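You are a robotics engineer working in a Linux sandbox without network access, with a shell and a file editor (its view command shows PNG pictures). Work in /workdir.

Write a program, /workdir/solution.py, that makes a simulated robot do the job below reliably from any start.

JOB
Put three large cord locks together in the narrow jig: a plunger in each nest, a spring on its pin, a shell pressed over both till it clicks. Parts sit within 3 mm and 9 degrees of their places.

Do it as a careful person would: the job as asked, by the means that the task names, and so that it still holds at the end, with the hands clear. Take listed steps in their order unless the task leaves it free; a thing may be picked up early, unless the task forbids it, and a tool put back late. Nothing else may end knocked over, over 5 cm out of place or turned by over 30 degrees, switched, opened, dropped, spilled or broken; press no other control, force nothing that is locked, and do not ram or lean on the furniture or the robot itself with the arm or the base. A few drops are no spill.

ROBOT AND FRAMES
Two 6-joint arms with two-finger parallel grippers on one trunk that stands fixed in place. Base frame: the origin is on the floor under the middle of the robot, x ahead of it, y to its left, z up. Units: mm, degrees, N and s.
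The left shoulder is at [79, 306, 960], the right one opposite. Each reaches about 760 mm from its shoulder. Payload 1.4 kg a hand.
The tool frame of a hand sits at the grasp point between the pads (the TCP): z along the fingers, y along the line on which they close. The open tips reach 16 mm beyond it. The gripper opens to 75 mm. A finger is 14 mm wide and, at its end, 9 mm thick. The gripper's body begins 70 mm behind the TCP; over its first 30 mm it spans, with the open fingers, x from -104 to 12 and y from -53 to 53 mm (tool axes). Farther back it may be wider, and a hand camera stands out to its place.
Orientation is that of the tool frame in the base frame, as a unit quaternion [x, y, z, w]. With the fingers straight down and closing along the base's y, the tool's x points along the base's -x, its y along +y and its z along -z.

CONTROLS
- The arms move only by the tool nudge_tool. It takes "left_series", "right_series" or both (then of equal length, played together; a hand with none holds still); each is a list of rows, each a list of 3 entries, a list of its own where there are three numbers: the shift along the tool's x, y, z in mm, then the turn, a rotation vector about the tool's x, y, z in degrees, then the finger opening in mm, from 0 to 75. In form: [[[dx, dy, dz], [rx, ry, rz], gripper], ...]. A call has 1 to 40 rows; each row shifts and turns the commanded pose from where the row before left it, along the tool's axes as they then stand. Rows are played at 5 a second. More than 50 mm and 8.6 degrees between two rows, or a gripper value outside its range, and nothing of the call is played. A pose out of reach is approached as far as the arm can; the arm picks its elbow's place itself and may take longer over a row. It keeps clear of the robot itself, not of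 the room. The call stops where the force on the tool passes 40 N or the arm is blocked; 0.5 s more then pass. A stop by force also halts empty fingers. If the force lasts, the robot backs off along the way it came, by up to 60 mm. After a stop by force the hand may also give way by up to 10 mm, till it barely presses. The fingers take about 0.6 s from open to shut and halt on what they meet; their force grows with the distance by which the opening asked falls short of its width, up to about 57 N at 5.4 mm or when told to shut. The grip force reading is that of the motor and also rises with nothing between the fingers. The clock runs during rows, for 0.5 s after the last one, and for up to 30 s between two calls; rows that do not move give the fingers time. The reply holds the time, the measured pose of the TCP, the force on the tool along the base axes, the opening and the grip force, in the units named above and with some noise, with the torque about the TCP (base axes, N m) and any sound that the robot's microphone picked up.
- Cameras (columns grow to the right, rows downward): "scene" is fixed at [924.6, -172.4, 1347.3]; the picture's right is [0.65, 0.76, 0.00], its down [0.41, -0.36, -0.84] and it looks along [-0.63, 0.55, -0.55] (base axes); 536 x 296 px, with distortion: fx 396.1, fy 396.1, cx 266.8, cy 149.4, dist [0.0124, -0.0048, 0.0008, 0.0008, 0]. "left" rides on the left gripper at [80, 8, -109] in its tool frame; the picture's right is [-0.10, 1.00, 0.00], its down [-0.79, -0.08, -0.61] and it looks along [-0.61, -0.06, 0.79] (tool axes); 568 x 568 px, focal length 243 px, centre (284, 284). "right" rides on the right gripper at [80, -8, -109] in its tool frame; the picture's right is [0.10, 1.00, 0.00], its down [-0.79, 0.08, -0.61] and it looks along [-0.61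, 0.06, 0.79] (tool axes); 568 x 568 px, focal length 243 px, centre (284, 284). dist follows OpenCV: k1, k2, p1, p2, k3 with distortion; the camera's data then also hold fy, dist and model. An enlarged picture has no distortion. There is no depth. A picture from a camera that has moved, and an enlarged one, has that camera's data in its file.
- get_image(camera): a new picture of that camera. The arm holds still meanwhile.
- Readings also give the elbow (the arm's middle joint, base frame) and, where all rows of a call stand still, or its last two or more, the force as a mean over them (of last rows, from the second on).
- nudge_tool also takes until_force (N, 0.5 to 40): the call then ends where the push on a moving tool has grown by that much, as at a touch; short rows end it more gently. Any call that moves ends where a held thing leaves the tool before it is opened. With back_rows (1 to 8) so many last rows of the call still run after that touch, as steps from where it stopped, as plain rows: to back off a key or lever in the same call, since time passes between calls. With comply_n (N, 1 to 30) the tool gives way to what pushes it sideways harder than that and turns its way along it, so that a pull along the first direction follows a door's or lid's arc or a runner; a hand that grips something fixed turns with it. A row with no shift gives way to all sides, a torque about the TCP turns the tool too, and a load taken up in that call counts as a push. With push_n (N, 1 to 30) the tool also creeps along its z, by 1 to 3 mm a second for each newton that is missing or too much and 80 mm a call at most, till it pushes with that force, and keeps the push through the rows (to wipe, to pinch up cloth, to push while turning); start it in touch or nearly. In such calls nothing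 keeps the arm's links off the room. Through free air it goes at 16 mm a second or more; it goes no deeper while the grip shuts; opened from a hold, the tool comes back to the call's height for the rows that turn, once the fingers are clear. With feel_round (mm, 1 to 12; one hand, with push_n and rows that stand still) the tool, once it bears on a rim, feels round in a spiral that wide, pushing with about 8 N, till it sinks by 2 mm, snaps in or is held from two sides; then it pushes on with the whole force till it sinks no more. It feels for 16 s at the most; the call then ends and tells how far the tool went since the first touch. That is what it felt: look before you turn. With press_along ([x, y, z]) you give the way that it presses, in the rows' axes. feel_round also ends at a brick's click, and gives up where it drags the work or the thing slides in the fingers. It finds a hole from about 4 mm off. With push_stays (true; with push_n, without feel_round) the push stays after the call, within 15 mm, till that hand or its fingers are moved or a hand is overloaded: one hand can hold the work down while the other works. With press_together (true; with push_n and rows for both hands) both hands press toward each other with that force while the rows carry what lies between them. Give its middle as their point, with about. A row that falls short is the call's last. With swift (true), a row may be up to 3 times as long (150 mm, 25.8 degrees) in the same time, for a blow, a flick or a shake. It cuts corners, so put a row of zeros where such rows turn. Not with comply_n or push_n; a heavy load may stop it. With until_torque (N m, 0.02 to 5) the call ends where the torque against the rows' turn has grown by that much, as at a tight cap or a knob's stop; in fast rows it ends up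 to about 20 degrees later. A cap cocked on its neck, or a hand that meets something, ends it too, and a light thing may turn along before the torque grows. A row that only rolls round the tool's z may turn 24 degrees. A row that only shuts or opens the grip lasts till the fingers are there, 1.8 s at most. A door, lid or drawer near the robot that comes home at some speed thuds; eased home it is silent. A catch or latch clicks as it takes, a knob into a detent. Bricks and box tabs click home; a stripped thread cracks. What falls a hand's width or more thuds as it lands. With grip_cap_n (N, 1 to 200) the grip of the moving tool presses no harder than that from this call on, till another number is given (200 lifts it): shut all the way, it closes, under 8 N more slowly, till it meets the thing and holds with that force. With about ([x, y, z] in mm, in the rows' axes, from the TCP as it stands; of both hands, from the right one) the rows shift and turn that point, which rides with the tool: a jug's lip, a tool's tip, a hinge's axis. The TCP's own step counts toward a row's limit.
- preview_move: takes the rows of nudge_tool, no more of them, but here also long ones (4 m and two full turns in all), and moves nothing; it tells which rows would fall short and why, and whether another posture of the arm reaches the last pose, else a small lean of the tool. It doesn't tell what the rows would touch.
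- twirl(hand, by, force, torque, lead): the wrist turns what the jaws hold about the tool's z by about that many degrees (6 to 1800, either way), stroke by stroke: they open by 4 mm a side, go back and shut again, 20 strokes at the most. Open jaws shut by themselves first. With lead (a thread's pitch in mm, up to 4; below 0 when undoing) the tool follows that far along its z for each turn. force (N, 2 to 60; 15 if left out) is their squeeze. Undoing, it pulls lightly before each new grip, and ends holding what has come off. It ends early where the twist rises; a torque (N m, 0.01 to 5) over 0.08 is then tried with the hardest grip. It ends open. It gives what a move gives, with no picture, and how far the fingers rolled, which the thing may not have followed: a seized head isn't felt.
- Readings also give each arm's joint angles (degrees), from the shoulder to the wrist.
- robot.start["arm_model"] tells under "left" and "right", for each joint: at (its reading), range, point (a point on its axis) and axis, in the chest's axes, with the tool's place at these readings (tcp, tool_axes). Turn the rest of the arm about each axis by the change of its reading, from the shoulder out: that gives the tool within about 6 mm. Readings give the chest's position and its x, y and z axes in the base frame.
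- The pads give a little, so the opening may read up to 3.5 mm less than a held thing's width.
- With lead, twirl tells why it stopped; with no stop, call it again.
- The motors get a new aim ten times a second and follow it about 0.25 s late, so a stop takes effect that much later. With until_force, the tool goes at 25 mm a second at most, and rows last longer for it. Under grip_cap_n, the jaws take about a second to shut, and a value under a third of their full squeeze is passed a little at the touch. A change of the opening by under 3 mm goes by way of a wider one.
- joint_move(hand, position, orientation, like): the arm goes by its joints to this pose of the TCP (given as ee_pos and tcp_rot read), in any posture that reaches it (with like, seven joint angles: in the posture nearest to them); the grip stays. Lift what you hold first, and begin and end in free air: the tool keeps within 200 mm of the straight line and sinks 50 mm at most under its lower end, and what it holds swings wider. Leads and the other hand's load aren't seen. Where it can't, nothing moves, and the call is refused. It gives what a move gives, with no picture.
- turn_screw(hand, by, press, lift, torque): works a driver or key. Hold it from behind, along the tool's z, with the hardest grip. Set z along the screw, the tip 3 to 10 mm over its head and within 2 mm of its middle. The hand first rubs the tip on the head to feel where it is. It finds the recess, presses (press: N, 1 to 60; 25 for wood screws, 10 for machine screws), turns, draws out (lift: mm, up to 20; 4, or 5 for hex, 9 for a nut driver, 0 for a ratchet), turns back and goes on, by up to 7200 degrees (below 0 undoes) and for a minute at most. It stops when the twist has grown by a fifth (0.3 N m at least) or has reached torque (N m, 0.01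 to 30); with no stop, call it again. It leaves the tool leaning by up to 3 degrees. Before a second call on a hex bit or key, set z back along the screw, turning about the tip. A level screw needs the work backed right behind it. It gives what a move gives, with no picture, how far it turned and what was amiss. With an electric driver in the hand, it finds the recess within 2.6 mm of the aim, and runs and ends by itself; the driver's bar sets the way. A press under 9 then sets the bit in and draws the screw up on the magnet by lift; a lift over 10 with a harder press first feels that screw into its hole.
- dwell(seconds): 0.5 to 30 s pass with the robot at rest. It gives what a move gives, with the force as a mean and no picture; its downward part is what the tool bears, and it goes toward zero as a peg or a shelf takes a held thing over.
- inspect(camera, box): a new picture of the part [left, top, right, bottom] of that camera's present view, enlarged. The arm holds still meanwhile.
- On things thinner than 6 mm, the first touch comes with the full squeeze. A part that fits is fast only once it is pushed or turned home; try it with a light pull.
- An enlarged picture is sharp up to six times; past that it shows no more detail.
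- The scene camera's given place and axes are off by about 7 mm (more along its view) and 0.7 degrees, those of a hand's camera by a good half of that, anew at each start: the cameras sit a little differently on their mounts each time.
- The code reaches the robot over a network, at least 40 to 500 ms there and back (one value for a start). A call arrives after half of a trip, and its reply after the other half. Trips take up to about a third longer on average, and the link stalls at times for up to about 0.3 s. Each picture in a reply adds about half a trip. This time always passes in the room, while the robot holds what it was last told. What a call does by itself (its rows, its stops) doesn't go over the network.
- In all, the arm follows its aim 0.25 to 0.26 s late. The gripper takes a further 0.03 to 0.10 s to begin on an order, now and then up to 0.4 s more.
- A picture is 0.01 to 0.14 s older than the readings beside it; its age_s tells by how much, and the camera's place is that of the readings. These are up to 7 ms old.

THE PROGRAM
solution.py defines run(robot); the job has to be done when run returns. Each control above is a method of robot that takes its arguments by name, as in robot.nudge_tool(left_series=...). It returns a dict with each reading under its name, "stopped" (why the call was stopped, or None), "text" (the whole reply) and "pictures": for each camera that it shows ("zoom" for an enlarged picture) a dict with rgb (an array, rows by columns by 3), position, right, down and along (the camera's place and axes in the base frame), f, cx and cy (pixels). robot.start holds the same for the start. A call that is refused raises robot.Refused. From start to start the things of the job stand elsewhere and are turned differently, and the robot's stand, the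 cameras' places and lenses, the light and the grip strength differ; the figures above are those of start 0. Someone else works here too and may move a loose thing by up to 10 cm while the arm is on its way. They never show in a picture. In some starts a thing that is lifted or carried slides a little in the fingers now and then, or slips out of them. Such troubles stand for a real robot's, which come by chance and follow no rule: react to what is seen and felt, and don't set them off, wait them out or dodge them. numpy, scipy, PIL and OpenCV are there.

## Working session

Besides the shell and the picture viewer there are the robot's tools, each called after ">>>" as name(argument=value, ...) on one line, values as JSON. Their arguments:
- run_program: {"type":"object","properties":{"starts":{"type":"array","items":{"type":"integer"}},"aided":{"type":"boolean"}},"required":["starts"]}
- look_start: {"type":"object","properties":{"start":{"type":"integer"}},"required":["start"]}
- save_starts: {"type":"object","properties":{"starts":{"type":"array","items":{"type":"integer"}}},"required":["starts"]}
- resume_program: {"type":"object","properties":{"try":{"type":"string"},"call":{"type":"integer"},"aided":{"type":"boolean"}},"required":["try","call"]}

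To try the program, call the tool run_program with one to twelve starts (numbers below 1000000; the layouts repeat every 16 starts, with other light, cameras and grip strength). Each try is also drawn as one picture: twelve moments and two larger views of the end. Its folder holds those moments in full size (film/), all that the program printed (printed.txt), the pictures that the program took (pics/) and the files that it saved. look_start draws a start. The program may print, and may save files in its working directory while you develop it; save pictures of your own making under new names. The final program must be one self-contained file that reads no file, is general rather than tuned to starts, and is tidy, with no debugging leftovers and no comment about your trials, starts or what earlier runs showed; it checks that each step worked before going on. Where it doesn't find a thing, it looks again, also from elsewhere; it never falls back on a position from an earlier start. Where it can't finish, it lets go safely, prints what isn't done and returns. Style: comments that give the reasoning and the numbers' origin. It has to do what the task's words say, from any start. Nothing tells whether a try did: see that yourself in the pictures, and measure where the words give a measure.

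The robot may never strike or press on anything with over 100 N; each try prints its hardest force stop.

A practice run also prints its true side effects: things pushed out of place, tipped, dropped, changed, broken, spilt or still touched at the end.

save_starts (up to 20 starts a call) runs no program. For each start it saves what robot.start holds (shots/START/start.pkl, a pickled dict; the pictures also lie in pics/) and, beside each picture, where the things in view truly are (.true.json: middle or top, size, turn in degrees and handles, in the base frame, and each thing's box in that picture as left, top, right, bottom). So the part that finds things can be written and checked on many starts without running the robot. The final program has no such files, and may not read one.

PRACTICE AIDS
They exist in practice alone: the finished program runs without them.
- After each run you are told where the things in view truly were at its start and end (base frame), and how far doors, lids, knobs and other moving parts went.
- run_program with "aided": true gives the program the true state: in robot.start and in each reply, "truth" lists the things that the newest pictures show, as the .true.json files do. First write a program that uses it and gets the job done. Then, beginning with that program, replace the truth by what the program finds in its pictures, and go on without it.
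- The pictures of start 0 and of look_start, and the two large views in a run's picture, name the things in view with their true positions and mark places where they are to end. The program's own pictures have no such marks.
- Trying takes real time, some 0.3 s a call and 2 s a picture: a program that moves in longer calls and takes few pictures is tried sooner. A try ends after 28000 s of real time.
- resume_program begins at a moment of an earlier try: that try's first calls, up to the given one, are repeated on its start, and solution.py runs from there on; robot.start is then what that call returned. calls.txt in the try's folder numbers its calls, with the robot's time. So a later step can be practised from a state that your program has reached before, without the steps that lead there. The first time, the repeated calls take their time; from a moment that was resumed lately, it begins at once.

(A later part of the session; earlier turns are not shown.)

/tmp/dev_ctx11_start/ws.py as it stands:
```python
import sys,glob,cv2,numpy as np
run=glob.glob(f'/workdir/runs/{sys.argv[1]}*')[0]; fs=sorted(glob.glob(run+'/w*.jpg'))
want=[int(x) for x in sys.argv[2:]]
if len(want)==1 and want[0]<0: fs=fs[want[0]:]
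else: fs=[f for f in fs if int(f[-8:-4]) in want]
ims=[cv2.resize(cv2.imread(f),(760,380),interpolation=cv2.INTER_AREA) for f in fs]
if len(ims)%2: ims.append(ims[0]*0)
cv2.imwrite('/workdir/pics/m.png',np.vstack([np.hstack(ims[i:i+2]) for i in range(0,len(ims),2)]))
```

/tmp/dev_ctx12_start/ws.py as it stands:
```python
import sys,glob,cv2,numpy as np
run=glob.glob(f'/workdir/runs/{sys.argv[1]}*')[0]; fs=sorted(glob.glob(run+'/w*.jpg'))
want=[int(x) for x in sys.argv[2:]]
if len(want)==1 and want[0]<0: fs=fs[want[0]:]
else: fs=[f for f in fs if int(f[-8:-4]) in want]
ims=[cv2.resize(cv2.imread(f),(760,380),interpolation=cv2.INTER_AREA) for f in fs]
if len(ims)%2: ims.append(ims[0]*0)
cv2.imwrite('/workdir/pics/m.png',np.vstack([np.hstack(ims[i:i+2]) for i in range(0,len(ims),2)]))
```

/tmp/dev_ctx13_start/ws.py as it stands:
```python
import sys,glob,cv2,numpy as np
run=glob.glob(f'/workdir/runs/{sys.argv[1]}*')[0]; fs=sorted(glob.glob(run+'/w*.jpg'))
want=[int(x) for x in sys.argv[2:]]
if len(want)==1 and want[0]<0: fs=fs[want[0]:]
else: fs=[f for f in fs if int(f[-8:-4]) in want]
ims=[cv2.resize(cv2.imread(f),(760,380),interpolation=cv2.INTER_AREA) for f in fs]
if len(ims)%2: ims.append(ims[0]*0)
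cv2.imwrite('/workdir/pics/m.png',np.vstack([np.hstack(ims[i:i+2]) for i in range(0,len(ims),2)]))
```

```bash
cd /workdir/dev; cat p91_bench.py; cat lg.sh; cat x_exp.py
```

```text
# ----------------------------------------------------------------------------
# The robot's picture of its work place. All poses are reckoned from the jig's.
# ----------------------------------------------------------------------------
NESTS = range(3)


def miss(goal, actual, point=(0, 0, 0)):
    """How far a point (mm) and the turn (degrees) are off, in the goal's axes."""
    D = inv(goal) @ actual
    return np.r_[apply(D, point) - point, rotvec(D[:3, :3]) / DEG]


class Bench:
    def __init__(self, robot):
        self.arms = [Arm(robot, hand) for hand in ('left', 'right')]
        self.scene = Camera(robot, 'scene', Node(View(robot.start['pictures']['scene']).read))
        self.furniture = [Node(np.eye(4), block(*b)) for b in (CROSS_BAR, MAST)]
        self.blockers = self.furniture + [n for arm in self.arms for n in (arm.body, arm.limbs)]
        for camera in (self.scene, *(arm.camera for arm in self.arms)):
            camera.blockers = camera.whole.blockers = self.blockers
        self.jig = self.board = self.leaflet = None
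        self.parts = []
        self.ghosts = []                      # parts that a closer look did not bear out
        self.unsure = set()                   # nests whose content is in doubt
        self.served = set()                   # the kinds and nests for which a part has been brought
        self.stale = True                     # something loose may lie elsewhere by now

    def survey(self):
        """Set up the cameras and find the jig, the board and the leaflet."""
        for arm in self.arms:
            arm.calibrate()
            self.turn_aside(arm)
        if not any(self.find_jig(view, span) for view, span in self.overviews()):
            raise Mishap('the jig was not found')
        self.anchor()
        # The leaflet stands somewhere behind the jig, facing it.
        self.leaflet = Node(self.jig.T @ shift(0, 190, 0), LEAFLET)
        found = [Node(self.jig.T, block(*SIDEBOARD)), Node(self.jig.T @ NEXT_LEAFLET, LEAFLET), self.leaflet]
        self.furniture += found
        self.blockers += found
        slide_fit(self.scene.look(), self.leaflet, 90, 24, self.things)
        self.leaflet.reset(self.leaflet.T, None)

    @staticmethod
    def turn_aside(arm, share=1.0):
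        """Swing the drawn-in arm outward, or a share of that way: this is safe before the room is known."""
        arm.follow(joint_line(arm.chain, arm.q, PARKED[arm.hand] * [share, 1, 1, 1, 1, 1], 35))

    def overviews(self):
        """Wide pictures, one after the other, each with how many mm a place in it may be off."""
        yield self.scene.look(), 30
        for arm in self.arms:
            self.turn_aside(arm, -0.2)
            view = arm.look()
            self.turn_aside(arm)
            yield view, 90

    def find_jig(self, overview, span):
        """The brown board stands out best. The jig is about 138 mm behind it."""
        green, brown, _ = colours(overview.rgb)
        for guess in slab_guesses(overview, brown, green, TABLE + BOARD_TOP, (110, 64), 3):
            view, found = self.scene.look(guess[:3, 3] + TABLE * Z, 140 + span), []
            for turn in HALF_TURN:
                board = Node(shift(0, 0, TABLE) @ guess @ pose(turn), BOARD)
                support = slide_fit(view, board, span, 8)
                jig = Node(board.T @ shift(0, 138, 0), JIG_PLAIN)
                found.append((support + slide_fit(view, jig, 1.5 * span, 10, [board]), board, jig))
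            support, board, jig = max(found, key=lambda f: f[0])
            if support > 1.3:
                self.board, self.jig = board, jig
                return True
        return False

    def anchor(self):
        """Settle the scene camera, the jig and the board together; from then on they are given."""
        cam, jig, board = self.scene.node, self.jig, self.board
        cam.reset(cam.local, spread(8, 0.8))
        jig.shape = JIG
        views = [self.scene.look(T[:3, 3], 70) for T in (jig.T, board.T)]
        pairs = [(v, b) for v in views for b in (board, jig)]
        fit(pairs, blurs=(4, 3, 2, 1))
        jig.reset(jig.local, None)
        fit(pairs, blurs=(2, 1))
        for node in (cam, board):
            node.reset(node.local, None)

    def track(self):
        """Follow the board and the leaflet: they stand loose, so they may be moved or pushed."""
        whole, close = self.scene.look(), self.scene.look(self.board.T[:3, 3], 130)
        for view, thing, span, usual in ((whole, self.leaflet, 125, 0.55), (whole, self.board, 125, 0.55),
                                         (close, self.board, 6, 1.0)):
            probe, T = Probe(view, thing, self.things, 4, 4.0), thing.T
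            if probe.n > 0.3 * probe.whole and probe.support() < usual:
                if slide_fit(view, thing, span, span / 4, self.things) > max(probe.support() + 0.1, 0.7):
                    self.stale |= norm(gap(thing.T, T)[:3]) > 6
                    T = thing.T
                thing.reset(T, None)

    # --- What is where ------------------------------------------------------
    @property
    def things(self):
        return [self.jig, self.board, *self.parts]

    def besides(self, *parts):
        return [t for t in self.things if t not in parts]

    def loose(self, kind):
        return [p for p in self.parts if p.kind is kind and p.nest is None]

    def seated(self, kind, nest):
        return next((p for p in self.parts if p.kind is kind and p.nest == nest), None)

    def seat(self, kind, nest):
        """Where a part belongs: the spring and the shell go by the plunger, which has a little play."""
        plunger = None if kind is PLUNGER else self.seated(PLUNGER, nest)
        if plunger:
            return plunger.T @ shift(0, 0, kind.seat - PLUNGER.seat)
        return self.jig.T @ shift((nest - 1) * NEST_PITCH, 0, kind.seat)

    def nests_near(self, point, margin):
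        x, y, _ = apply(inv(self.jig.T), point)
        return {n for n in NESTS if max(abs(x - (n - 1) * NEST_PITCH) - MOUTH[0], abs(y) - MOUTH[1]) < margin}

    def levels(self, point, margin, lying=False):
        """The heights of the surfaces that lie within a margin of being under a point."""
        # No part can lie in a holder or a nest, but their narrow walls look like a lying spring.
        if lying and (self.nests_near(point, 4)
                      or any(outside(prism(self.board.T, *h[:2], (0, 99)), point) < 1 for h in BOARD_HOLDERS)):
            return []
        found, covered = [], False
        for thing, half, top in ((self.board, (110, 64), BOARD_TOP), (self.jig, (105, 26), NEST_FLOOR)):
            beyond = (np.abs(apply(inv(thing.T), point)[:2]) - half).max()
            found += [TABLE + top] * bool(beyond < margin)
            covered |= beyond < -margin
        return found + [TABLE] * (not covered)

    def allowed(self, points):
        """Where on the table a part of this job may lie."""
        return ((outside(prism(self.jig.T, *WORK, (0, 99)), points) < 0)
                & (outside(leaflet_prism(self.leaflet.T, 8), points * [1, 1, 0] + TABLE * Z) > 0))

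    def space(self, without=(), nest=None, extra=()):
        """The obstacles. Fingertips may come as close to the parts in `nest` as to the jig."""
        J, B = self.jig.T, self.board.T
        parts = [p for p in self.parts if p not in without and p.parent is None] + list(extra)
        floors = [prism(J, *MAT, (0, 0)), prism(B, (-110, 110), (-64, 64), (0, BOARD_TOP)),
                  prism(J, (-105, 105), (-26, 26), (0, NEST_FLOOR)), prism(J, (-128, 128), (-12, 12), (0, 6))]
        floors += [prism(J @ shift((n - 1) * NEST_PITCH, 0, 0), *np.outer(NEST_HALF, (-1, 1)), (0, NEST_RIM))
                   for n in NESTS]
        floors += [prism_round(p) for p in parts if nest is not None and p.nest == nest]
        others = [prism_round(p) for p in parts if nest is None or p.nest != nest]
        others += [prism(B, *holder) for holder in BOARD_HOLDERS]
        # What was not measured closely gets a margin.
        others += [leaflet_prism(self.leaflet.T, 12), leaflet_prism(J @ NEXT_LEAFLET, 12), prism(J, *SIDEBOARD, 15),
                   prism(J, *NEXT_PLACE, 5), prism(np.eye(4), *CROSS_BAR, 10)]
        return Space(floors, others)

    def spots(self, step, inset):
        return apply(self.jig.T, grid(*[np.arange(low + inset, high - inset, step) for low, high in WORK], [1.0]))

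    def free_spots(self):
        """A dozen places on the mat, well apart, where a part can be set down in the scene camera's sight."""
        spots = self.spots(15, 50)
        room = self.space().gaps(spots)[:, 1:].min(1)
        seen = self.scene.whole.inside(self.scene.whole.project(spots), 12) & ~hidden(
            spots, self.scene.node.T[:3, 3], [self.jig, self.board, *self.furniture])
        merit = np.minimum(room, 90) - 30 * ~seen - 0.05 * np.linalg.norm(spots - self.jig.T[:3, 3], axis=1)
        spots, merit = spots[room > 33], merit[room > 33]
        return [spots[k] - Z for k in peaks(spots, merit, 70, 12)]

    # --- Getting about ------------------------------------------------------
    def park(self, but=None):
        for arm in self.arms:
            if arm is not but and np.abs(arm.q - PARKED[arm.hand]).max() > 5 * DEG:
                self.drive(arm, PARKED[arm.hand])

    def travel(self, arm, q):
        """Go to joint readings, with the other arm out of the way."""
        self.park(but=arm)
        self.drive(arm, q)

    def drive(self, arm, q):
        # A part may stand anywhere unseen: on the board it is 37 mm high.
        space = Space([], [*self.space().planes, prism(self.jig.T, *MAT, (0, 33))])
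        run_up = RUN_UP * np.sign(q[0] - arm.q[0])
        path = route(arm, q - run_up, space, next((p for p in self.parts if p.parent is arm.tool), None))
        if path is None:
            raise Mishap(f'no clear way was found for the {arm.hand} arm')
        arm.follow([*path, q - run_up, q - run_up / 2, q])
        if norm(gap(arm.chain.forward(q), arm.read)[:3]) > 20:
            raise Mishap(f'the {arm.hand} arm did not get there')

    def vantage(self, target, arms, merit):
        """Bring a hand's camera to where it looks down on a point past its fingers. merit(eye) rates a place."""
        options, space = [], self.space()
        for arm in arms:
            toward = heading(arm.chain.points[0] - target)
            views = grid([230, 290, 370, 470, 580], [28, 40, 52], [-70, -45, -20, 0, 20, 45, 70])
            tools = []
            for far, slant, side in views:
                R = rot(Z * (toward + side * DEG)) @ rot(Y * slant * DEG)
                tool = R @ rot(X * np.pi) @ rot(Y * 12 * DEG)
                tools.append(pose(tool, target + far * R[:, 2] - tool @ arm.given_mount[:3, 3]))
            q, room = arm.chain.inverse(np.array(tools))
            clear = np.minimum(space.hand(np.array(tools), hand_balls(60), 40).min(0), space.links(arm.chain, q))
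            for k in np.nonzero((room > 6 * DEG) & (q[:, 2] > 40 * DEG) & (clear > 35))[0]:
                eye = apply(tools[k], arm.given_mount[:3, 3])
                # A place that this arm has looked from before has less to add.
                used = sum(np.abs(q[k] - before).max() < 8 * DEG for before in arm.lookouts)
                options.append((merit(eye) - views[k] @ [1 / 300, 0, 0] - abs(views[k, 2]) / 400 - 0.3 * used
                                - 0.2 * (not arm.error.places), arm, q[k]))
        if not options:
            raise Mishap('no place was found to look from')
        _, arm, q = max(options, key=lambda o: o[0])
        arm.lookouts.append(q)
        self.travel(arm, q)
        self.fix(arm)
        return arm

    def fix(self, arm):
        """Find the hand's true pose from a whole picture of the jig and the board."""
        # Before the first fix the readings may be 6 degrees off, later under 2.
        wide_deg, tries = (2, 1) if arm.error.places else (7, 3)
        support = register(arm.look(), arm.tool, [self.jig, self.board], wide_deg, self.parts, tries)
        arm.sync()
        return support

    def locate(self, arm, views, seek, bodies=(), others=None):
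        """Fit a hand by the jig and the board in its own view and by its fingers in the scene camera's.

        Then fit the bodies in both. Returns the support for each view and body.
        """
        own, scene = views
        sights = [(own, self.jig, seek), (own, self.board, seek), (scene, arm.body, 1.5 * seek)]
        sights += [(view, body, seek) for body in bodies for view in (scene, own)]
        seen = dict(zip((s[:2] for s in sights), observe(sights, others or self.things)))
        arm.cross_checked = seen[scene, arm.body] and (seen[own, self.jig] or seen[own, self.board])
        return seen

    def introduce(self, arm):
        """An arm does no fine work before its readings have been checked against the jig."""
        for x in (0, 80, -80):
            if not arm.error.places:
                self.vantage(apply(self.jig.T, [x, -70, 0]), [arm], lambda eye: 0.0)
        if not arm.error.places:
            raise Mishap(f'the {arm.hand} hand did not find the jig')

    # --- Taking stock -------------------------------------------------------
    def complete(self):
        return all(sum(p.kind is kind and p.doubt < 5 for p in self.parts) >= len(NESTS) for kind in KINDS)

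    def note(self, view, sure):
        """Forget the loose parts that a view shows to be gone, and add those that are new in it.

        The list `sure` gathers the parts that need no second check.
        """
        for part in [p for p in self.parts if p not in sure and (p.nest is None or p.kind is not SPRING)]:
            trial, near = Part(part.kind, part.T, spread(1, 2)), view.frozen().crop(part.T[:3, 3], 30)
            others = self.besides(part)
            fit([(near, trial)], others, (3, 2, 1), 3.0)
            share = judge(near, trial, others)[0]
            if share is not None and share > 0.8:
                sure.append(part)
            elif share is not None and share < 0.55:
                if part.nest is None:
                    self.parts.remove(part)
                elif not self.seated(SHELL, part.nest) or part.kind is SHELL:
                    self.unsure.add(part.nest)
        for part in find_parts(view, self.allowed, self.levels, self.parts, [self.jig, self.board]):
            part.doubt += 3 * sum(g.kind is part.kind and norm(g.T[:3, 3] - part.T[:3, 3]) < 6 for g in self.ghosts)
            nests = self.nests_near(part.T[:3, 3], 2)
            self.unsure |= nests
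            self.parts += [] if nests else [part]
            sure += [part] if part.doubt < 1.2 else []
        for kind in KINDS:
            ranked = sorted((p for p in self.parts if p.kind is kind), key=lambda p: p.doubt)
            self.parts = [p for p in self.parts if p not in ranked[len(NESTS):] or p.doubt < 1.5]

    def review(self, looks):
        """Find the loose parts with the scene camera and then, while some are missing, with the hands."""
        self.park()
        self.track()
        spots = self.spots(10, 0)
        spots = spots[self.allowed(spots)]
        spots[:, 2] = [self.levels(s, 0)[0] + 4 for s in spots]

        def shown(view):
            return view.inside(view.project(spots)) & ~view.blocked(spots, self.things)

        seen, sure = shown(self.scene.whole), [p for p in self.parts if p.parent is not None]
        self.note(self.scene.scan(np.r_[spots[seen], spots[seen] + 30 * Z], 3.0), sure)
        self.stale = False
        # A spring is easily missed against the jig and the board, and most parts lie near them.
        nearness = np.exp(-(np.linalg.norm(spots - apply(self.jig.T, [0, -60, 0]), axis=1) / 220) ** 2)
        chance = nearness * np.where(seen, 0.04 + 0.2 * (self.space().gaps(spots)[:, 1:3].min(1) < 20), 1)
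        close = np.linalg.norm(spots[:, None] - spots[None, ::3], axis=2) < 100
        for _ in range(looks):
            if self.complete() or self.unsure:
                return
            k = (chance @ close).argmax()
            near = close[:, k]
            arm = self.vantage(spots[::3][k], self.arms, lambda eye: 3 * np.average(
                ~hidden(spots[near], eye, [*self.things, self.leaflet]), weights=chance[near]))
            if arm.error.places:
                whole = arm.camera.whole
                view = arm.camera.scan(spots[near & whole.inside(whole.project(spots))], 3.2)
                self.note(view, sure)
                chance[shown(view)] *= 0.15
                chance[near] *= 0.4
            self.introduce(arm)

    def examine(self, nest, arm=None):
        """See what a nest holds, and whether that sits right: from where an arm is, or from a good place."""
        middle = self.jig.T @ [(nest - 1) * NEST_PITCH, 0, SPRING.seat, 1]
        middle, before = middle[:3], {kind: self.seated(kind, nest) for kind in KINDS}
        others = self.besides(*before.values())
        placed = arm is None
        if placed:
            # Heights show best from low down and across the jig.
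            arm = self.vantage(middle, self.arms, lambda eye: abs(unit(eye - middle) @ self.jig.T[:3, 1])
                               - 3 * hidden(middle[None], eye, [*others, self.leaflet])[0])
        own, _ = views = arm.look(middle, 45), self.scene.look(middle, 40)
        if not self.locate(arm, views, 2)[own, self.jig]:
            raise Mishap(f'nest {nest + 1} was not seen clearly')
        found = []
        for kind in (SHELL, PLUNGER):
            seat = self.jig.T @ shift((nest - 1) * NEST_PITCH, 0, kind.seat)
            share, T = seek_in_plane(views, kind, shift(0, 0, 4) @ seat, seat, 8, 24, others)
            if share > 0.66:
                found.append(Part(kind, T, spread(1, 2)))
                self.locate(arm, views, 0, found, others)
                off = miss(seat, found[0].T)
                found[0].clicked = bool(before[kind] and before[kind].clicked)
                # Till it has clicked, the spring holds the shell 1.5 mm higher.
                found[0].home = off[2] < (0.75 if kind is SHELL and not found[0].clicked else 1.4) and norm(off[3:]) < 6
                break
        if found and found[0].kind is SHELL:
            # It hides the other two, which were checked as it came down.
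            found += [before[k] for k in (PLUNGER, SPRING) if before[k]]
        elif found and found[0].home and (SPRING, nest) in self.served:
            shows = spring_shows(own, found[0], others)
            if shows is None and not placed:
                return self.examine(nest)
            if shows or shows is None and before[SPRING]:
                found.append(Part(SPRING, found[0].T @ shift(0, 0, SPRING.seat - PLUNGER.seat), None))
                found[1].home = True
        for part in found:
            part.nest = nest
        self.parts = others[2:] + found
        self.unsure.discard(nest)
        self.stale |= any(part and not self.seated(kind, nest) for kind, part in before.items())
#!/bin/bash
# usage: lg.sh 019_start0 [width] -> compact log
cat /workdir/runs/$1*/log.txt | sed 's/np.float64//g; s/np.True_/T/g; s/np.False_/F/g; s/\[ */[/g; s/  */ /g; s/-0\. /0 /g; s/-0\.\]/0]/g; s/\([0-9]\)\. /\1 /g; s/\([0-9]\)\.\]/\1]/g; s/ \]/]/g' | cut -c1-${2:-170}
def _wrap(owner, name, before=None, after=None):
    g = owner if isinstance(owner, dict) else None
    f = g[name] if g else getattr(owner, name)
    def w(*a, **k):
        ctx = before(*a, **k) if before else None
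        t0 = _time.process_time(); r = f(*a, **k)
        if after: after(r, ctx, _time.process_time() - t0, *a, **k)
        return r
    if g: g[name] = w
    else: setattr(owner, name, w)
_J = [None]; _M = {}
def _nm(b):
    B = _J[0].bench
    return b.kind.name[:2] if isinstance(b, Part) else 'jig' if b is B.jig else 'brd' if b is B.board else 'fng'
def _jig(T):
    return apply(inv(_J[0].bench.jig.T), T[:3, 3]).round(1)
def _part(p):
    return f'{p.kind.name} {_jig(p.T)} up {p.T[2, :3].round(1)} doubt {p.doubt:.1f} nest {p.nest} home {p.home}'
def _obs(r, ctx, t, sights, others=(), **k):
    bodies = list(dict.fromkeys(b for _, b, _ in sights)); views = list(dict.fromkeys(v for v, _, _ in sights))
    arm = _J[0].arm
    print('    obs', _R[0].n, ' '.join(_nm(b) + ('o' if v.size[1] > 400 else 's') + ('-' if x is None else f'{x * 100:.0f}') for (v, b, _), x in zip(sights, r)),
          *[f'| {_nm(b)} {showgap(b.local, b.prior)}' for b in bodies if isinstance(b, Part) and (norm(gap(b.local, b.prior)[:3]) > 0.8 or norm(gap(b.local, b.prior)[3:]) > 2 * DEG)],
          *[f'| tool {showgap(a.tool.T, a.tool.prior)}' for a in _J[0].bench.arms if norm(gap(a.tool.T, a.tool.prior)[:3]) > 1.5])
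    if arm is not None and arm.mount.cov is not None and len(views) > 1 and any(not isinstance(b, Part) for b in bodies):
        los = unit(FINGER_TIP * Z - arm.mount.local[:3, 3]); _M.setdefault(arm, arm.mount.prior[:3, 3]); _logf[0].seek(_logf[0].tell() - 1)
        print(f' m{(arm.mount.local[:3, 3] - _M[arm]) @ los:.1f}{(arm.mount.local[:3, :3] @ arm.camera.node.local[:3, 3]) @ los:+.1f}')
    shot(_R[0].n, sorted(views, key=lambda v: -v.size[1]), bodies)
_wrap(globals(), 'observe', after=_obs)
_wrap(globals(), 'seek_in_plane', after=lambda r, c, t, views, kind, T, frame, *a: print('    seek', kind.name, round(r[0], 2), miss(pose(frame[:3, :3], T[:3, 3]), r[1] @ inv(T) @ pose(frame[:3, :3], T[:3, 3])).round(1), f'cpu {t:.1f}'))
def _spr(r, c, t, view, plunger, others):
    side = unit(np.cross(plunger.T[:3, 2], plunger.T[:3, 3] - view.cam.T[:3, 3])); axis = apply(plunger.T, np.linspace(15.45, 19.64, 9)[:, None] * Z)
    w = view.sample(view.wires(plunger.T).tone[..., 0], view.project(axis + np.array([-1.5, 0, 1.5, -7, -6, 6, 7])[:, None, None] * side)).mean(1) / 100
    print('    spring?', r, w.round(2))
_wrap(globals(), 'spring_shows', after=_spr)
_wrap(globals(), 'best_order', after=lambda r, c, t, b: print('order', [k.name[:2] + str(n) for k, n in r], f'cpu {t:.0f}'))
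_wrap(Bench, 'fix', after=lambda r, c, t, s, arm: print('   fix', _R[0].n, arm.hand, round(r, 2)))
_wrap(Bench, 'survey', after=lambda r, c, t, s: print('survey', _R[0].n, s.jig.T[:3, 3].round(), 'board', _jig(s.board.T), 'leaflet', _jig(s.leaflet.T), f'cpu {t:.0f}'))
_wrap(Bench, 'track', lambda s: (s.board.T, s.leaflet.T), lambda r, c, t, s: [print('   MOVED', n, showgap(b.T, T)) for n, b, T in zip(('board', 'leaflet'), (s.board, s.leaflet), c) if not np.allclose(b.T, T)])
def _note(r, old, t, s, view, sure):
    print('  note', _R[0].n, f'cpu {t:.0f}', 'unsure', s.unsure)
    for p in old:
        if p not in s.parts: print('   gone', _part(p))
    for p in s.parts:
        if p not in old: print('   found', _part(p))
    cv2.imwrite(f'n{_R[0].n:04d}.jpg', draw(view, s.things)[..., ::-1])
_wrap(Bench, 'note', lambda s, v, sure: list(s.parts), _note)
_wrap(Bench, 'review', lambda s, n: print(f'review t={_R[0].t:.0f}'))
_wrap(Bench, 'examine', after=lambda r, c, t, s, nest, arm=None: print('  examine', _R[0].n, nest, [(p.kind.name, p.home, p.clicked, str(miss(s.jig.T @ shift((nest - 1) * NEST_PITCH, 0, p.kind.seat), p.T)[:3].round(1))) for p in s.parts if p.nest == nest]))
def _gr(g, c, t, s, parts, grudge):
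    if g is None: return print('  NO GRASP', s.last.min())
    T = g.part.T @ g.grip
    print(f'  grasp {g.arm.hand} cost {g.cost:.1f} (seat {s.last.min():.1f}) {_jig(g.part.T)} axis {g.axis.round(1)} tilt {np.arccos(-T[2, 2]) / DEG:.0f} rough {g.rough} stroke {g.stroke} cpu {t:.0f}')
_wrap(Planner, 'grasp', after=_gr)
_wrap(Planner, 'target', after=lambda r, c, t, s, arm, part, sc: print(f'  target t={_R[0].t:.0f} final {r[1]} {_jig(r[0])} up {r[0][2, :3].round(1)} tilt {np.arccos(-(r[0] @ inv(part.local))[2, 2]) / DEG:.0f} cpu {t:.0f}'))
_wrap(Job, 'fetch', lambda s, kind, nest: print(f'FETCH {kind.name} {nest} t={_R[0].t:.0f} call {_R[0].n}'))
_wrap(Job, 'confirm', after=lambda r, c, t, s, part: print('  confirm', _R[0].n, _part(r), 'moved', gap(r.T, part.T)[:3].round(1)))
_wrap(Job, 'put_away', lambda s: print('  PUT AWAY'))
_wrap(Arm, 'grip', after=lambda r, c, t, s, o: print('   grip', _R[0].n, round(o, 1), s.width, s.sounds[-1] if s.sounds[-1] != 'None' else ''))
_wrap(Arm, 'bear_down', after=lambda r, c, t, s, a, b: print('   bear', _R[0].n, b, s.force, s.sounds[-1]))
_wrap(Arm, 'slide', after=lambda r, c, t, s, d, p=0: print('   slide', _R[0].n, d.round(1), s.force, s.sounds[-1]))
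_ap = Job.approach
def _approach(s, goal, point, axes, stages, leeway, pace, look):
    arm, key = s.arm, stages[:3][-1][0]
    def lk(stage):
        look(stage); h = stages[stage][0]; A = arm.raked(goal(key), point, h - key) if h > key else goal(h); F = pose(axes(), apply(A, point))
        print(f'   at {h:.1f} miss', miss(F, arm.tool.T @ inv(A) @ F).round(1), f'side {arm.aside(A, point):.1f} F{arm.force[2]:.0f} n{_N[0]}', arm.sounds[-1] if arm.sounds[-1] != 'None' else ''); _N[0] = 0
    _N[0] = 0
    r = _ap(s, goal, point, axes, stages, leeway, pace, lk)
    if not r: print('   BLOCKED')
    return r
Job.approach = _approach
_N = [0]
_wrap(Arm, 'follow', lambda *a, **k: _N.__setitem__(0, _N[0] + 1))
def begin(robot, old=None):
    _R[0] = Rec(robot, old); _J[0] = Job(_R[0]); return _J[0]
```

```bash
cd /workdir/dev; ./lg.sh 035_start41 150 | grep -n "" | sed -n '/FETCH shell/,$p' | head -90; python ws.py 035_start41 137 144
```

```text
86:FETCH shell 0 t=228 call 121
87: grasp left cost 3.9 (seat 1.3) [-48.1 -45.1 14] axis [0 1 0] tilt 29 rough False stroke None cpu 0
88: fix 123 left 0.83
89: obs 127 jigo89 brdo75 fngs90 m-0.1-0.1
90: obs 127 sho100 shs99 | sh [0.3 1.8 -0.5] [1.2 6.6 7.7]
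91: confirm 127 shell [-48.6 -44.8 13.6] up [0.1 0 1] doubt 0.0 nest None home False moved [-0.1 0.5 -0.4]
92: grasp left cost 4.3 (seat 1.3) [-48.6 -44.8 13.6] axis [0 -1 0] tilt 29 rough False stroke None cpu 0
93: obs 130 jigo90 brdo60 fngs92 shs99 sho99 m-0.2-0.2
94: at 23.2 miss [-2.7 -1.6 0.1 0.7 -0.2 -0.1] side -1.2 F2 n1 
95: obs 134 jigo89 brdo63 fngs93 shs100 sho99 m-0.2-0.3
96: at 23.2 miss [-1.7 -0.6 0.2 0.6 0 -0.1] side -0.3 F1 n2 
97: obs 137 jigo85 brdo71 fngs98 shs100 sho94 | tool [0.6 -0.8 1.3] [0.2 -0.4 0] m-0.2+0.3
98: at 0.0 miss [-4 -0.7 -3.9 0.2 -1 -0.1] side -0.4 F11 n1 
99: BLOCKED
100: obs 141 jigo90 brdo63 fngs92 shs99 sho99 m-0.1-0.1
101: at 23.2 miss [-0.4 0 0.3 0.3 -0.1 -0.1] side 0.1 F1 n1 
102: obs 144 jigo86 brdo72 fngs99 shs98 sho97 | tool [0.4 -1.4 1.7] [0.3 -0.5 -0.1] m-0.1+0.4
103: at 0.0 miss [-5.3 -0.6 -3.8 -0.1 -1.4 0] side -0.2 F12 n1 
104: BLOCKED
105: obs 148 jigo89 brdo62 fngs92 shs99 sho99 m-0.1-0.1
106: at 23.2 miss [-0.9 -1 0 0.3 0.2 0.1] side -0.9 F1 n1 
107: obs 151 jigo90 brdo61 fngs89 shs100 sho99 m-0.1+0.1
108: at 23.2 miss [-0.5 -0.3 0 0.3 0 -0.1] side -0.2 F1 n1 
109: obs 154 jigo85 brdo70 fngs99 shs100 sho94 m-0.1+0.3
110: at 0.0 miss [-3.5 -0.6 -4 0 -0.4 0.1] side -0.4 F10 n1 
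111: BLOCKED
112:Setback: the fingers did not get round the shell
113:FETCH shell 0 t=303 call 156
114: grasp left cost 5.7 (seat 1.3) [145.4 -219.2 14.1] axis [1 0 0] tilt 39 rough False stroke None cpu 0
115: fix 158 left 0.79
116: obs 162 jigo- brdo83 fngs0 m0.1+0.4
117: obs 162 sho90 shs99 | sh [-0.3 0.2 -0.1] [5 -4.9 5.9]
118: confirm 162 shell [145.1 -219.2 13.9] up [0.1 0 1] doubt 0.0 nest None home False moved [-0.2 0.2 -0.1]
119: grasp left cost 5.7 (seat 1.3) [145.1 -219.2 13.9] axis [1 0 0] tilt 40 rough False stroke None cpu 0
120: obs 165 jigo- brdo79 fngs84 shs97 sho81 m-0.1-0.2
121: at 29.6 miss [0.2 0.5 1 -0.3 -0.5 0.1] side 0.6 F2 n1 
122: obs 168 jigo- brdo80 fngs0 shs87 sho81 m-0.1+0.2
123: at 0.0 miss [-0.4 0.7 -0.3 -0.4 -0.3 0.2] side 0.6 F3 n1 
124: grip 169 0 40.4 
125: obs 172 jigo- brdo- fngs71 shs94 sho76 | sh [-0.1 0 -0.9] [0.3 -0.7 -0.2] m-0.1-0.5
126: target t=330 final True [-68.1 0.2 37.9] up [0 0 1] tilt 38 cpu 0
127: fix 174 left 0.93
128: obs 176 jigo86 brdo- fngs94 pls99 plo93 shs- sho69 | sh [-0.3 0 0.8] [0.2 0.7 0] m0.0-0.1
129: seek shell 0.7 [-0.1 0 0.2 0 -0.1 -0.1] cpu 1.5
130: seek shell 0.69 [0 -0.1 0 0 0.1 -0.2] cpu 1.4
131: obs 176 jigo86 brdo- fngs94 pls99 plo93 shs- sho68 m0.0+0.0
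132: spring? True [0.96 0.88 0.93 0 0 0 0]
133: obs 179 jigo87 brdo- fngs92 pls96 plo91 shs- sho79 m0.1-0.0
134: spring? True [0.95 0.91 0.91 0 0 0 0.01]
135: at 27.4 miss [-1.4 0.3 0.7 0.1 -0.7 0.4] side 1.0 F0 n1 
136: obs 184 jigo88 brdo- fngs93 pls97 plo92 shs- sho79 m0.1-0.1
137: spring? True [0.95 0.93 0.78 0 0.01 0 0]
138: at 27.4 miss [-0.3 -0.7 -0.1 -0.3 -0.4 0.2] side -0.5 F1 n3 
139: obs 187 jigo89 brdo- fngs91 shs- sho80 m0.0-0.0
140: at 19.0 miss [0 0.1 2 -0.4 -0.4 0.3] side 0.1 F1 n1 
141: obs 190 jigo89 brdo- fngs84 shs- sho62 m0.0+0.2
142: seek shell 0.7 [-0.5 -0.1 1 -0.2 0.8 0.2] cpu 1.7
143: seek shell 0.64 [-0.1 0.2 0.1 -0.5 0.6 -0.8] cpu 1.6
144: obs 190 jigo89 brdo- fngs84 shs- sho70 m0.0+0.3
145: at 11.5 miss [-0.9 1.4 0.5 -0.6 -0.5 0.3] side 1.6 F1 n1 
146: obs 193 jigo87 brdo- fngs89 shs- sho75 m0.0+0.3
147: at 4.0 miss [-1.1 1.2 -0.1 -1.2 -0.2 0.3] side 1.6 F2 n1 
148: slide 194 [0 0 -2.4] [-0.1 -0.8 1.4] None
149: bear 195 10 [1.8 -1.2 8.4] snap
150: bear 196 0 [-5.6 2.2 -0.4] None
151: grip 197 49.4 49.3 
152: obs 200 jigo85 brdo- fngs90 m0.0+0.2
153: seek shell 0.91 [-0.1 0.2 -4.2 0.5 -0.3 0.2] cpu 0.8
154: obs 200 jigo86 brdo- fngs90 shs100 sho91 m0.0+0.1
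155: examine 200 0 [('shell', True, True, '[0 0.1 -0.1]'), ('plunger', True, False, '[0.4 -0.2 -0.5]'), ('spring', True, False, '[0.3 0.2 -0.5]')]
156:FETCH plunger 1 t=392 call 200
157: grasp left cost 3.9 (seat 0.1) [-265.2 -106.4 11.4] axis [0 1 0] tilt 30 rough False stroke None cpu 0
158: fix 202 left 0.89
159: obs 206 jigo80 brdo- fngs0 m0.1+0.2
160: obs 206 plo97 pls99
161: confirm 206 plunger [-265.1 -106.6 11.4] up [0 0 1] doubt 0.0 nest None home False moved [-0.1 -0.1 0]
162: grasp left cost 3.8 (seat 0.1) [-265.1 -106.6 11.4] axis [0 1 0] tilt 30 rough False stroke None cpu 0
163: obs 209 jigo75 brdo- fngs83 pls100 plo94 m0.1+0.6
164: at 17.4 miss [-0.4 0.5 -0.2 -0.5 -0.3 -0.9] side 0.6 F1 n1 
165: obs 212 jigo69 brdo- fngs92 pls98 plo88 m0.1+0.3
166: at 0.0 miss [-3.1 -0.3 0.3 -0.5 -0.5 -1] side 0.6 F2 n1 
167: BLOCKED
168: obs 217 jigo83 brdo- fngs83 pls100 plo96 m0.1+0.4
169: at 17.4 miss [0.2 -0.9 0.9 -0.4 -0.1 0.7] side -0.8 F1 n2 
170: obs 220 jigo75 brdo- fngs92 pls100 plo87 m0.1+0.1
171: at 0.0 miss [-0.5 -0.6 -1 -0.3 -0.4 0.7] side -0.6 F2 n1 
172: grip 221 0 5.3 
173: obs 224 jigo79 brdo- fngs91 pls100 plo90 m0.1+0.3
174: target t=433 final True [0 0 28.8] up [0 0 1] tilt 30 cpu 0
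175: fix 226 left 0.8
```

View /workdir/pics/m.png

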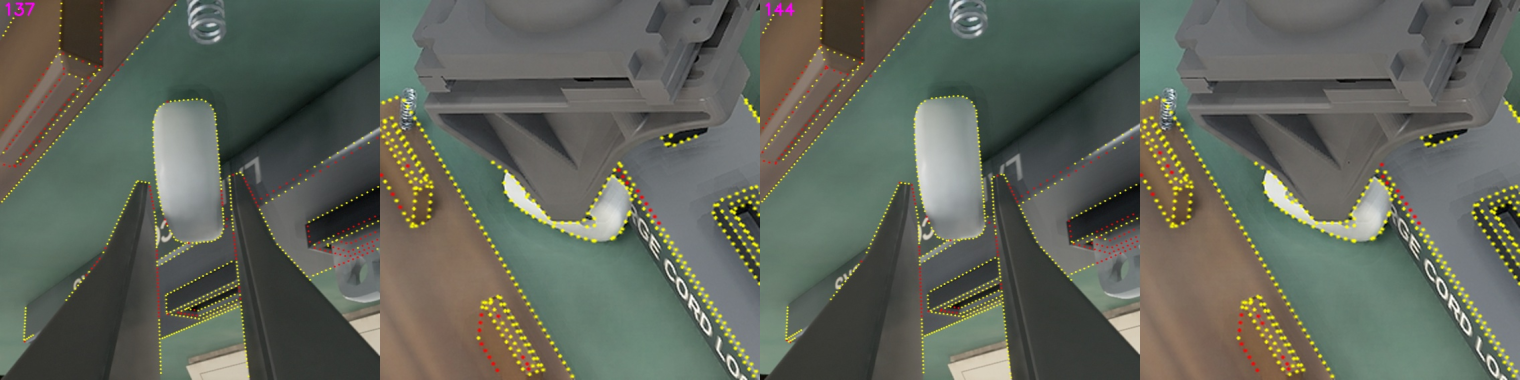

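```bash
cd /workdir/dev; cat snap.py; cat rp.py; cat v12.py | head -50; ls /workdir/runs/035_start41 | head; ls /workdir/runs/035_start41/film
```

```text
from env import *
import time
_recs={}
def calls(run):
    if run not in _recs:
        _recs.clear(); _recs[run]=loadrec(run)
    return _recs[run]
class Fake:
    """Gives the recorded replies from call n on, whatever is asked."""
    def __init__(s,run,n): s.start,s.L=calls(run); s.n=n
    def __getattr__(s,name):
        def call(**k):
            nm,ko,r=s.L[s.n]; s.n+=1
            assert ko.get('camera')==k.get('camera'),(s.n,name,k,nm,ko.get('camera'))
            return r
        return call
def _vs(s,d):
    s.__dict__.update(d); s.fields,s.redrawn={},{}
    if 'tone' not in dir(View):
        tone=np.sqrt(s.rgb.astype(np.float32)*255+800); s.tone,s.grey=cv2.GaussianBlur(tone,(0,0),0.7),cv2.GaussianBlur(tone.mean(2),(0,0),0.45)
def snap(f,robot=True):
    run=f.split('/')[-2]; n=int(f.split('/')[-1][:4]); R=Fake(run,n) if robot else None
    class U(pickle.Unpickler):
        def find_class(s,m,name): return globals()[name] if m=='sol' else super().find_class(m,name)
        def persistent_load(s,p): return R if p=='ROBOT' else eval(p,globals())
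    View.__setstate__=_vs
    try: job,a,k=U(open(f,'rb')).load()
    finally: del View.__setstate__
    for arm in job.bench.arms:
        if not hasattr(arm,'idle'): arm.idle=np.zeros(6,bool)
    return job,a,k
def snaps(what,runs='*'): return sorted(f for r in runs.split() for f in glob.glob(f'/workdir/data/{r}*/*_{what}.pkl'))
def tag(f): return f.split('/')[-2].replace('_start','_')+':'+f.split('/')[-1][:4].lstrip('0')
# usage: rp.py <run> <from> <to> : rows and readings of the nudge calls
from env import *
st,L=loadrec(sys.argv[1])
for n in range(int(sys.argv[2]),int(sys.argv[3])+1):
    nm,k,r=L[n-1]
    if nm=='nudge_tool':
        h=list(k)[0].split('_')[0]; rows=k[h+'_series']
        print(n,h,len(rows),'len',round(sum(norm(x[0]) for x in rows)),'pos',r[h+'_ee_pos'],'q',r[h+'_joint angles'],'F',r[h+'_ft_force'],r['stopped'] and 'STOP')
from snap import *
import cv2
run=sys.argv[1]; lo,hi=int(sys.argv[2]),int(sys.argv[3]); ims=[]
for f in snaps('watch',run):
    n=int(f.split('/')[-1][:4])
    if not lo<=n<=hi: continue
    job,(bodies,*sh),k=snap(f)
    B,arm=job.bench,job.arm
    middle = np.mean([apply(arm.tool.T, FINGER_TIP * Z)] + [b.T[:3, 3] for b in bodies], 0)
    own, scene = arm.look(middle, 45), B.scene.look(middle, 40)
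    for b in bodies: job.expect(b,bool(sh and sh[0]))
    T0=arm.tool.T
    seen=B.locate(arm,(own,scene),2,bodies)
    sp=[p for p in B.parts if p.kind is SPRING and norm(p.T[:3,3]-apply(arm.tool.T,16*Z))<40][0]
    L=inv(arm.tool.T)@sp.T
    print(n,'spring in tool',L[:3,3],L[:3,2],'tool moved',gap(arm.tool.T,T0)[:3],[None if v is None else round(v,2) for v in seen.values()],Probe(scene,arm.body,B.things,2,3.0).n,flush=True)
    c=scene.project(apply(arm.tool.T,12*Z)).astype(int); r=70
    big=lambda bs: draw(scene,bs,4,0.6,3,(c[0]-r,c[1]-r//2-10,c[0]+r,c[1]+r//2+10))
    ims+=[big([]),big([arm.body,sp])]
sheet(ims,4,size=450)
calls.txt
film
film.png
log.txt
n0030.jpg
n0666.jpg
pics
printed.txt
rec.pkl
rec.pkl.1
00_0s.png
01_66s.png
02_108s.png
03_171s.png
04_268s.png
05_401s.png
06_644s.png
07_775s.png
08_929s.png
09_1121s.png
10_1244s.png
11_1385s.png
```

```bash
cd /workdir/dev; cat dump.py; cat env.py | head -40; ./lg.sh 035_start41 150 | grep -v "^ fix\|^ obs\|^ seek\|^ at\|^ bear\|^ slide" | head -30;  ./lg.sh 035_start41 150 | grep -n -B1 -A0 "BLOCKED" | grep " at " 
```

```text
# usage: dump.py <run>  -> /workdir/data/<run>/NNNN_what.pkl : snapshots of the job before note / watch / confirm / examine
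import sys,os,glob,pickle,types,numpy as np
name=sys.argv[1]; run=glob.glob(f'/workdir/runs/{name}*')[0]; out=f'/workdir/data/{name}'; os.makedirs(out,exist_ok=True); os.chdir(out)
M=sys.modules['sol']=types.ModuleType('sol'); G=M.__dict__; exec(open(run+'/solution.py').read(),G)
G['shot']=lambda *a:None
H={}; exec(open('/workdir/dev/x_rec.py').read().split('def showgap')[0],H); G['Rec']=H['Rec']
hs=G['hand_shape']
def hand_shape(w): s=hs(w); s.width=w; return s
G['hand_shape']=hand_shape
saved={}
named={id(G[k]):k for k in('JIG','JIG_PLAIN','BOARD','LEAFLET','PLUNGER','SPRING','SHELL')}; named.update({id(G[k].shape):k+'.shape' for k in('PLUNGER','SPRING','SHELL')})
class P(pickle.Pickler):
    def persistent_id(s,o):
        if id(o) in named: return named[id(o)]
        if isinstance(o,H['Rec']): return 'ROBOT'
        if isinstance(o,M.Planner): return 'None'
        if isinstance(o,M.Shape) and hasattr(o,'width'): return f'hand_shape({float(o.width)})'
        if isinstance(o,np.ndarray) and o.dtype==np.uint8 and o.ndim==3:
            key=str(hash(o[::7,::7].tobytes())%10**12)
            if key not in saved: saved[key]=1; np.save(key+'.npy',o)
            return f'np.load("{out}/{key}.npy")'
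M.View.__getstate__=lambda s:{k:v for k,v in s.__dict__.items() if k not in('tone','grey','white','fields','redrawn')} if DUMP[0] else s.__dict__
M.ReadingError.__getstate__=lambda s:dict(s.__dict__,solver=None)
DUMP=[0]
def hook(cls,what):
    f=getattr(cls,what)
    def w(s,*a,**k):
        DUMP[0]=1; n=G['_R'][0].n
        with open(f'{n:04d}_{what}.pkl','wb') as o: P(o).dump((G['_J'][0],a,k))
        DUMP[0]=0
        return f(s,*a,**k)
    setattr(cls,what,w)
for c,w in((M.Bench,'note'),(M.Bench,'review'),(M.Job,'watch'),(M.Job,'confirm'),(M.Bench,'examine')): hook(c,w)
try: G['run'](None,run+'/rec.pkl')
except SystemExit as e: print(e)
print(name,'done',G['_R'][0].n)
import glob as _g
for _f in sorted(_g.glob('/workdir/dev/p[0-9]*_*.py'))+['/workdir/dev/tools.py']:
    exec(compile(open(_f).read(),_f,'exec'))
 grip 1 14 13.6 
 grip 4 14 13.9 
survey 11 [626 184 740] board [0.6 -139 0] leaflet [-26.8 229.9 0] cpu 14
order ['pl0', 'sp0', 'sh0', 'pl1', 'pl2', 'sp1', 'sp2', 'sh1', 'sh2'] cpu 1
review t=10
 note 30 cpu 26 unsure set()
 found shell [145.4 -219.2 14.1] up [0.1 0 1] doubt 0.0 nest None home False
 found shell [131.9 -86.5 6.5] up [0 1 0] doubt 0.0 nest None home False
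 found shell [-48.1 -45.1 14] up [0 0 1] doubt 0.0 nest None home False
 found plunger [21.2 -230.5 3.1] up [0 1 0] doubt 0.0 nest None home False
 found plunger [-265.2 -106.4 11.4] up [0 0 1] doubt 0.0 nest None home False
 found plunger [46.5 -247.7 11.4] up [0 0 1] doubt 0.0 nest None home False
 found spring [-97.2 -78.9 17.4] up [0 0 1] doubt 0.0 nest None home False
 found spring [63.9 -282.8 8.4] up [0 0 1] doubt 0.0 nest None home False
 found spring [-159.5 -81.9 8.4] up [0 0 1] doubt 0.0 nest None home False
FETCH plunger 0 t=10 call 30
 grasp left cost 0.2 (seat 0.0) [46.5 -247.7 11.4] axis [0 -1 0] tilt 24 rough False stroke None cpu 0
 confirm 38 plunger [46.8 -247.9 11.9] up [0 0 1] doubt 0.0 nest None home False moved [0 -0.3 0.5]
 grasp left cost 0.1 (seat 0.0) [46.8 -247.9 11.9] axis [0 -1 0] tilt 24 rough False stroke None cpu 0
 grip 45 0 5.3 
 target t=90 final True [-68.5 0 28.8] up [0 0 1] tilt 23 cpu 0
 grip 59 14.3 14.4 
 examine 62 0 [('plunger', True, False, '[0.3 0.2 -0.4]')]
FETCH spring 0 t=115 call 62
 grasp left cost 0.0 (seat 0.0) [-159.5 -81.9 8.4] axis [0.8 0.6 0] tilt 18 rough False stroke None cpu 1
 confirm 68 spring [-160 -81.9 8.3] up [0 0 1] doubt 0.0 nest None home False moved [-0.3 0.3 -0.1]
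 grasp left cost 0.0 (seat 0.0) [-160 -81.9 8.3] axis [1 -0.2 0] tilt 18 rough False stroke None cpu 0
 BLOCKED
 grip 91 0 3.6 
 target t=171 final True [-68.3 0.2 40.2] up [0 0 1] tilt 18 cpu 0
56- at 0.0 miss [-0.9 1.9 -0.5 -0.2 0.6 0] side -0.8 F2 n1 
98- at 0.0 miss [-4 -0.7 -3.9 0.2 -1 -0.1] side -0.4 F11 n1 
103- at 0.0 miss [-5.3 -0.6 -3.8 -0.1 -1.4 0] side -0.2 F12 n1 
110- at 0.0 miss [-3.5 -0.6 -4 0 -0.4 0.1] side -0.4 F10 n1 
166- at 0.0 miss [-3.1 -0.3 0.3 -0.5 -0.5 -1] side 0.6 F2 n1 
301- at 5.0 miss [3.8 1.7 2.8 0.3 -0.6 0] side -0.6 F4 n1 
329- at 0.0 miss [-3.2 -0.6 -3.2 -0.3 -0.6 -0.2] side -0.4 F9 n1 
334- at 0.0 miss [-4 0.1 -3.6 -0.9 -0.9 -0.1] side 0.4 F8 n1 
343- at 0.0 miss [-3.9 -0.4 -3.5 0 -0.9 -0.4] side -0.2 F10 n1 
356- at 0.0 miss [-3.4 -0.5 -3.6 -0.5 -1.2 -0.1] side -0.3 F9 n1 
361- at 0.0 miss [-0.9 -0.7 -3.5 -0.7 -0.2 0.1] side -0.9 F8 n1 
366- at 0.0 miss [-3.5 -0.6 -3.5 -0.7 -0.8 0] side -0.4 F8 n1 
```

```bash
cd /workdir/dev; sed -i 's/        DUMP\[0\]=1; n=G\[._R.\]\[0\].n/        DUMP[0]=1; n=G["_R"][0].n\n        if len(sys.argv)>2 and n>int(sys.argv[2]): sys.exit("limit")/' dump.py; grep -n limit dump.py; time OMP_NUM_THREADS=1 timeout 560 python dump.py 035_start41 140 2>&1 | tail -2; ls ../data/035_start41/*.pkl | tail -5
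```

```text
29:        if len(sys.argv)>2 and n>int(sys.argv[2]): sys.exit("limit")
limit
035_start41 done 142
../data/035_start41/0123_confirm.pkl
../data/035_start41/0128_watch.pkl
../data/035_start41/0132_watch.pkl
../data/035_start41/0135_watch.pkl
../data/035_start41/0139_watch.pkl
real	1m46.253s
user	1m40.142s
sys	0m1.880s
```

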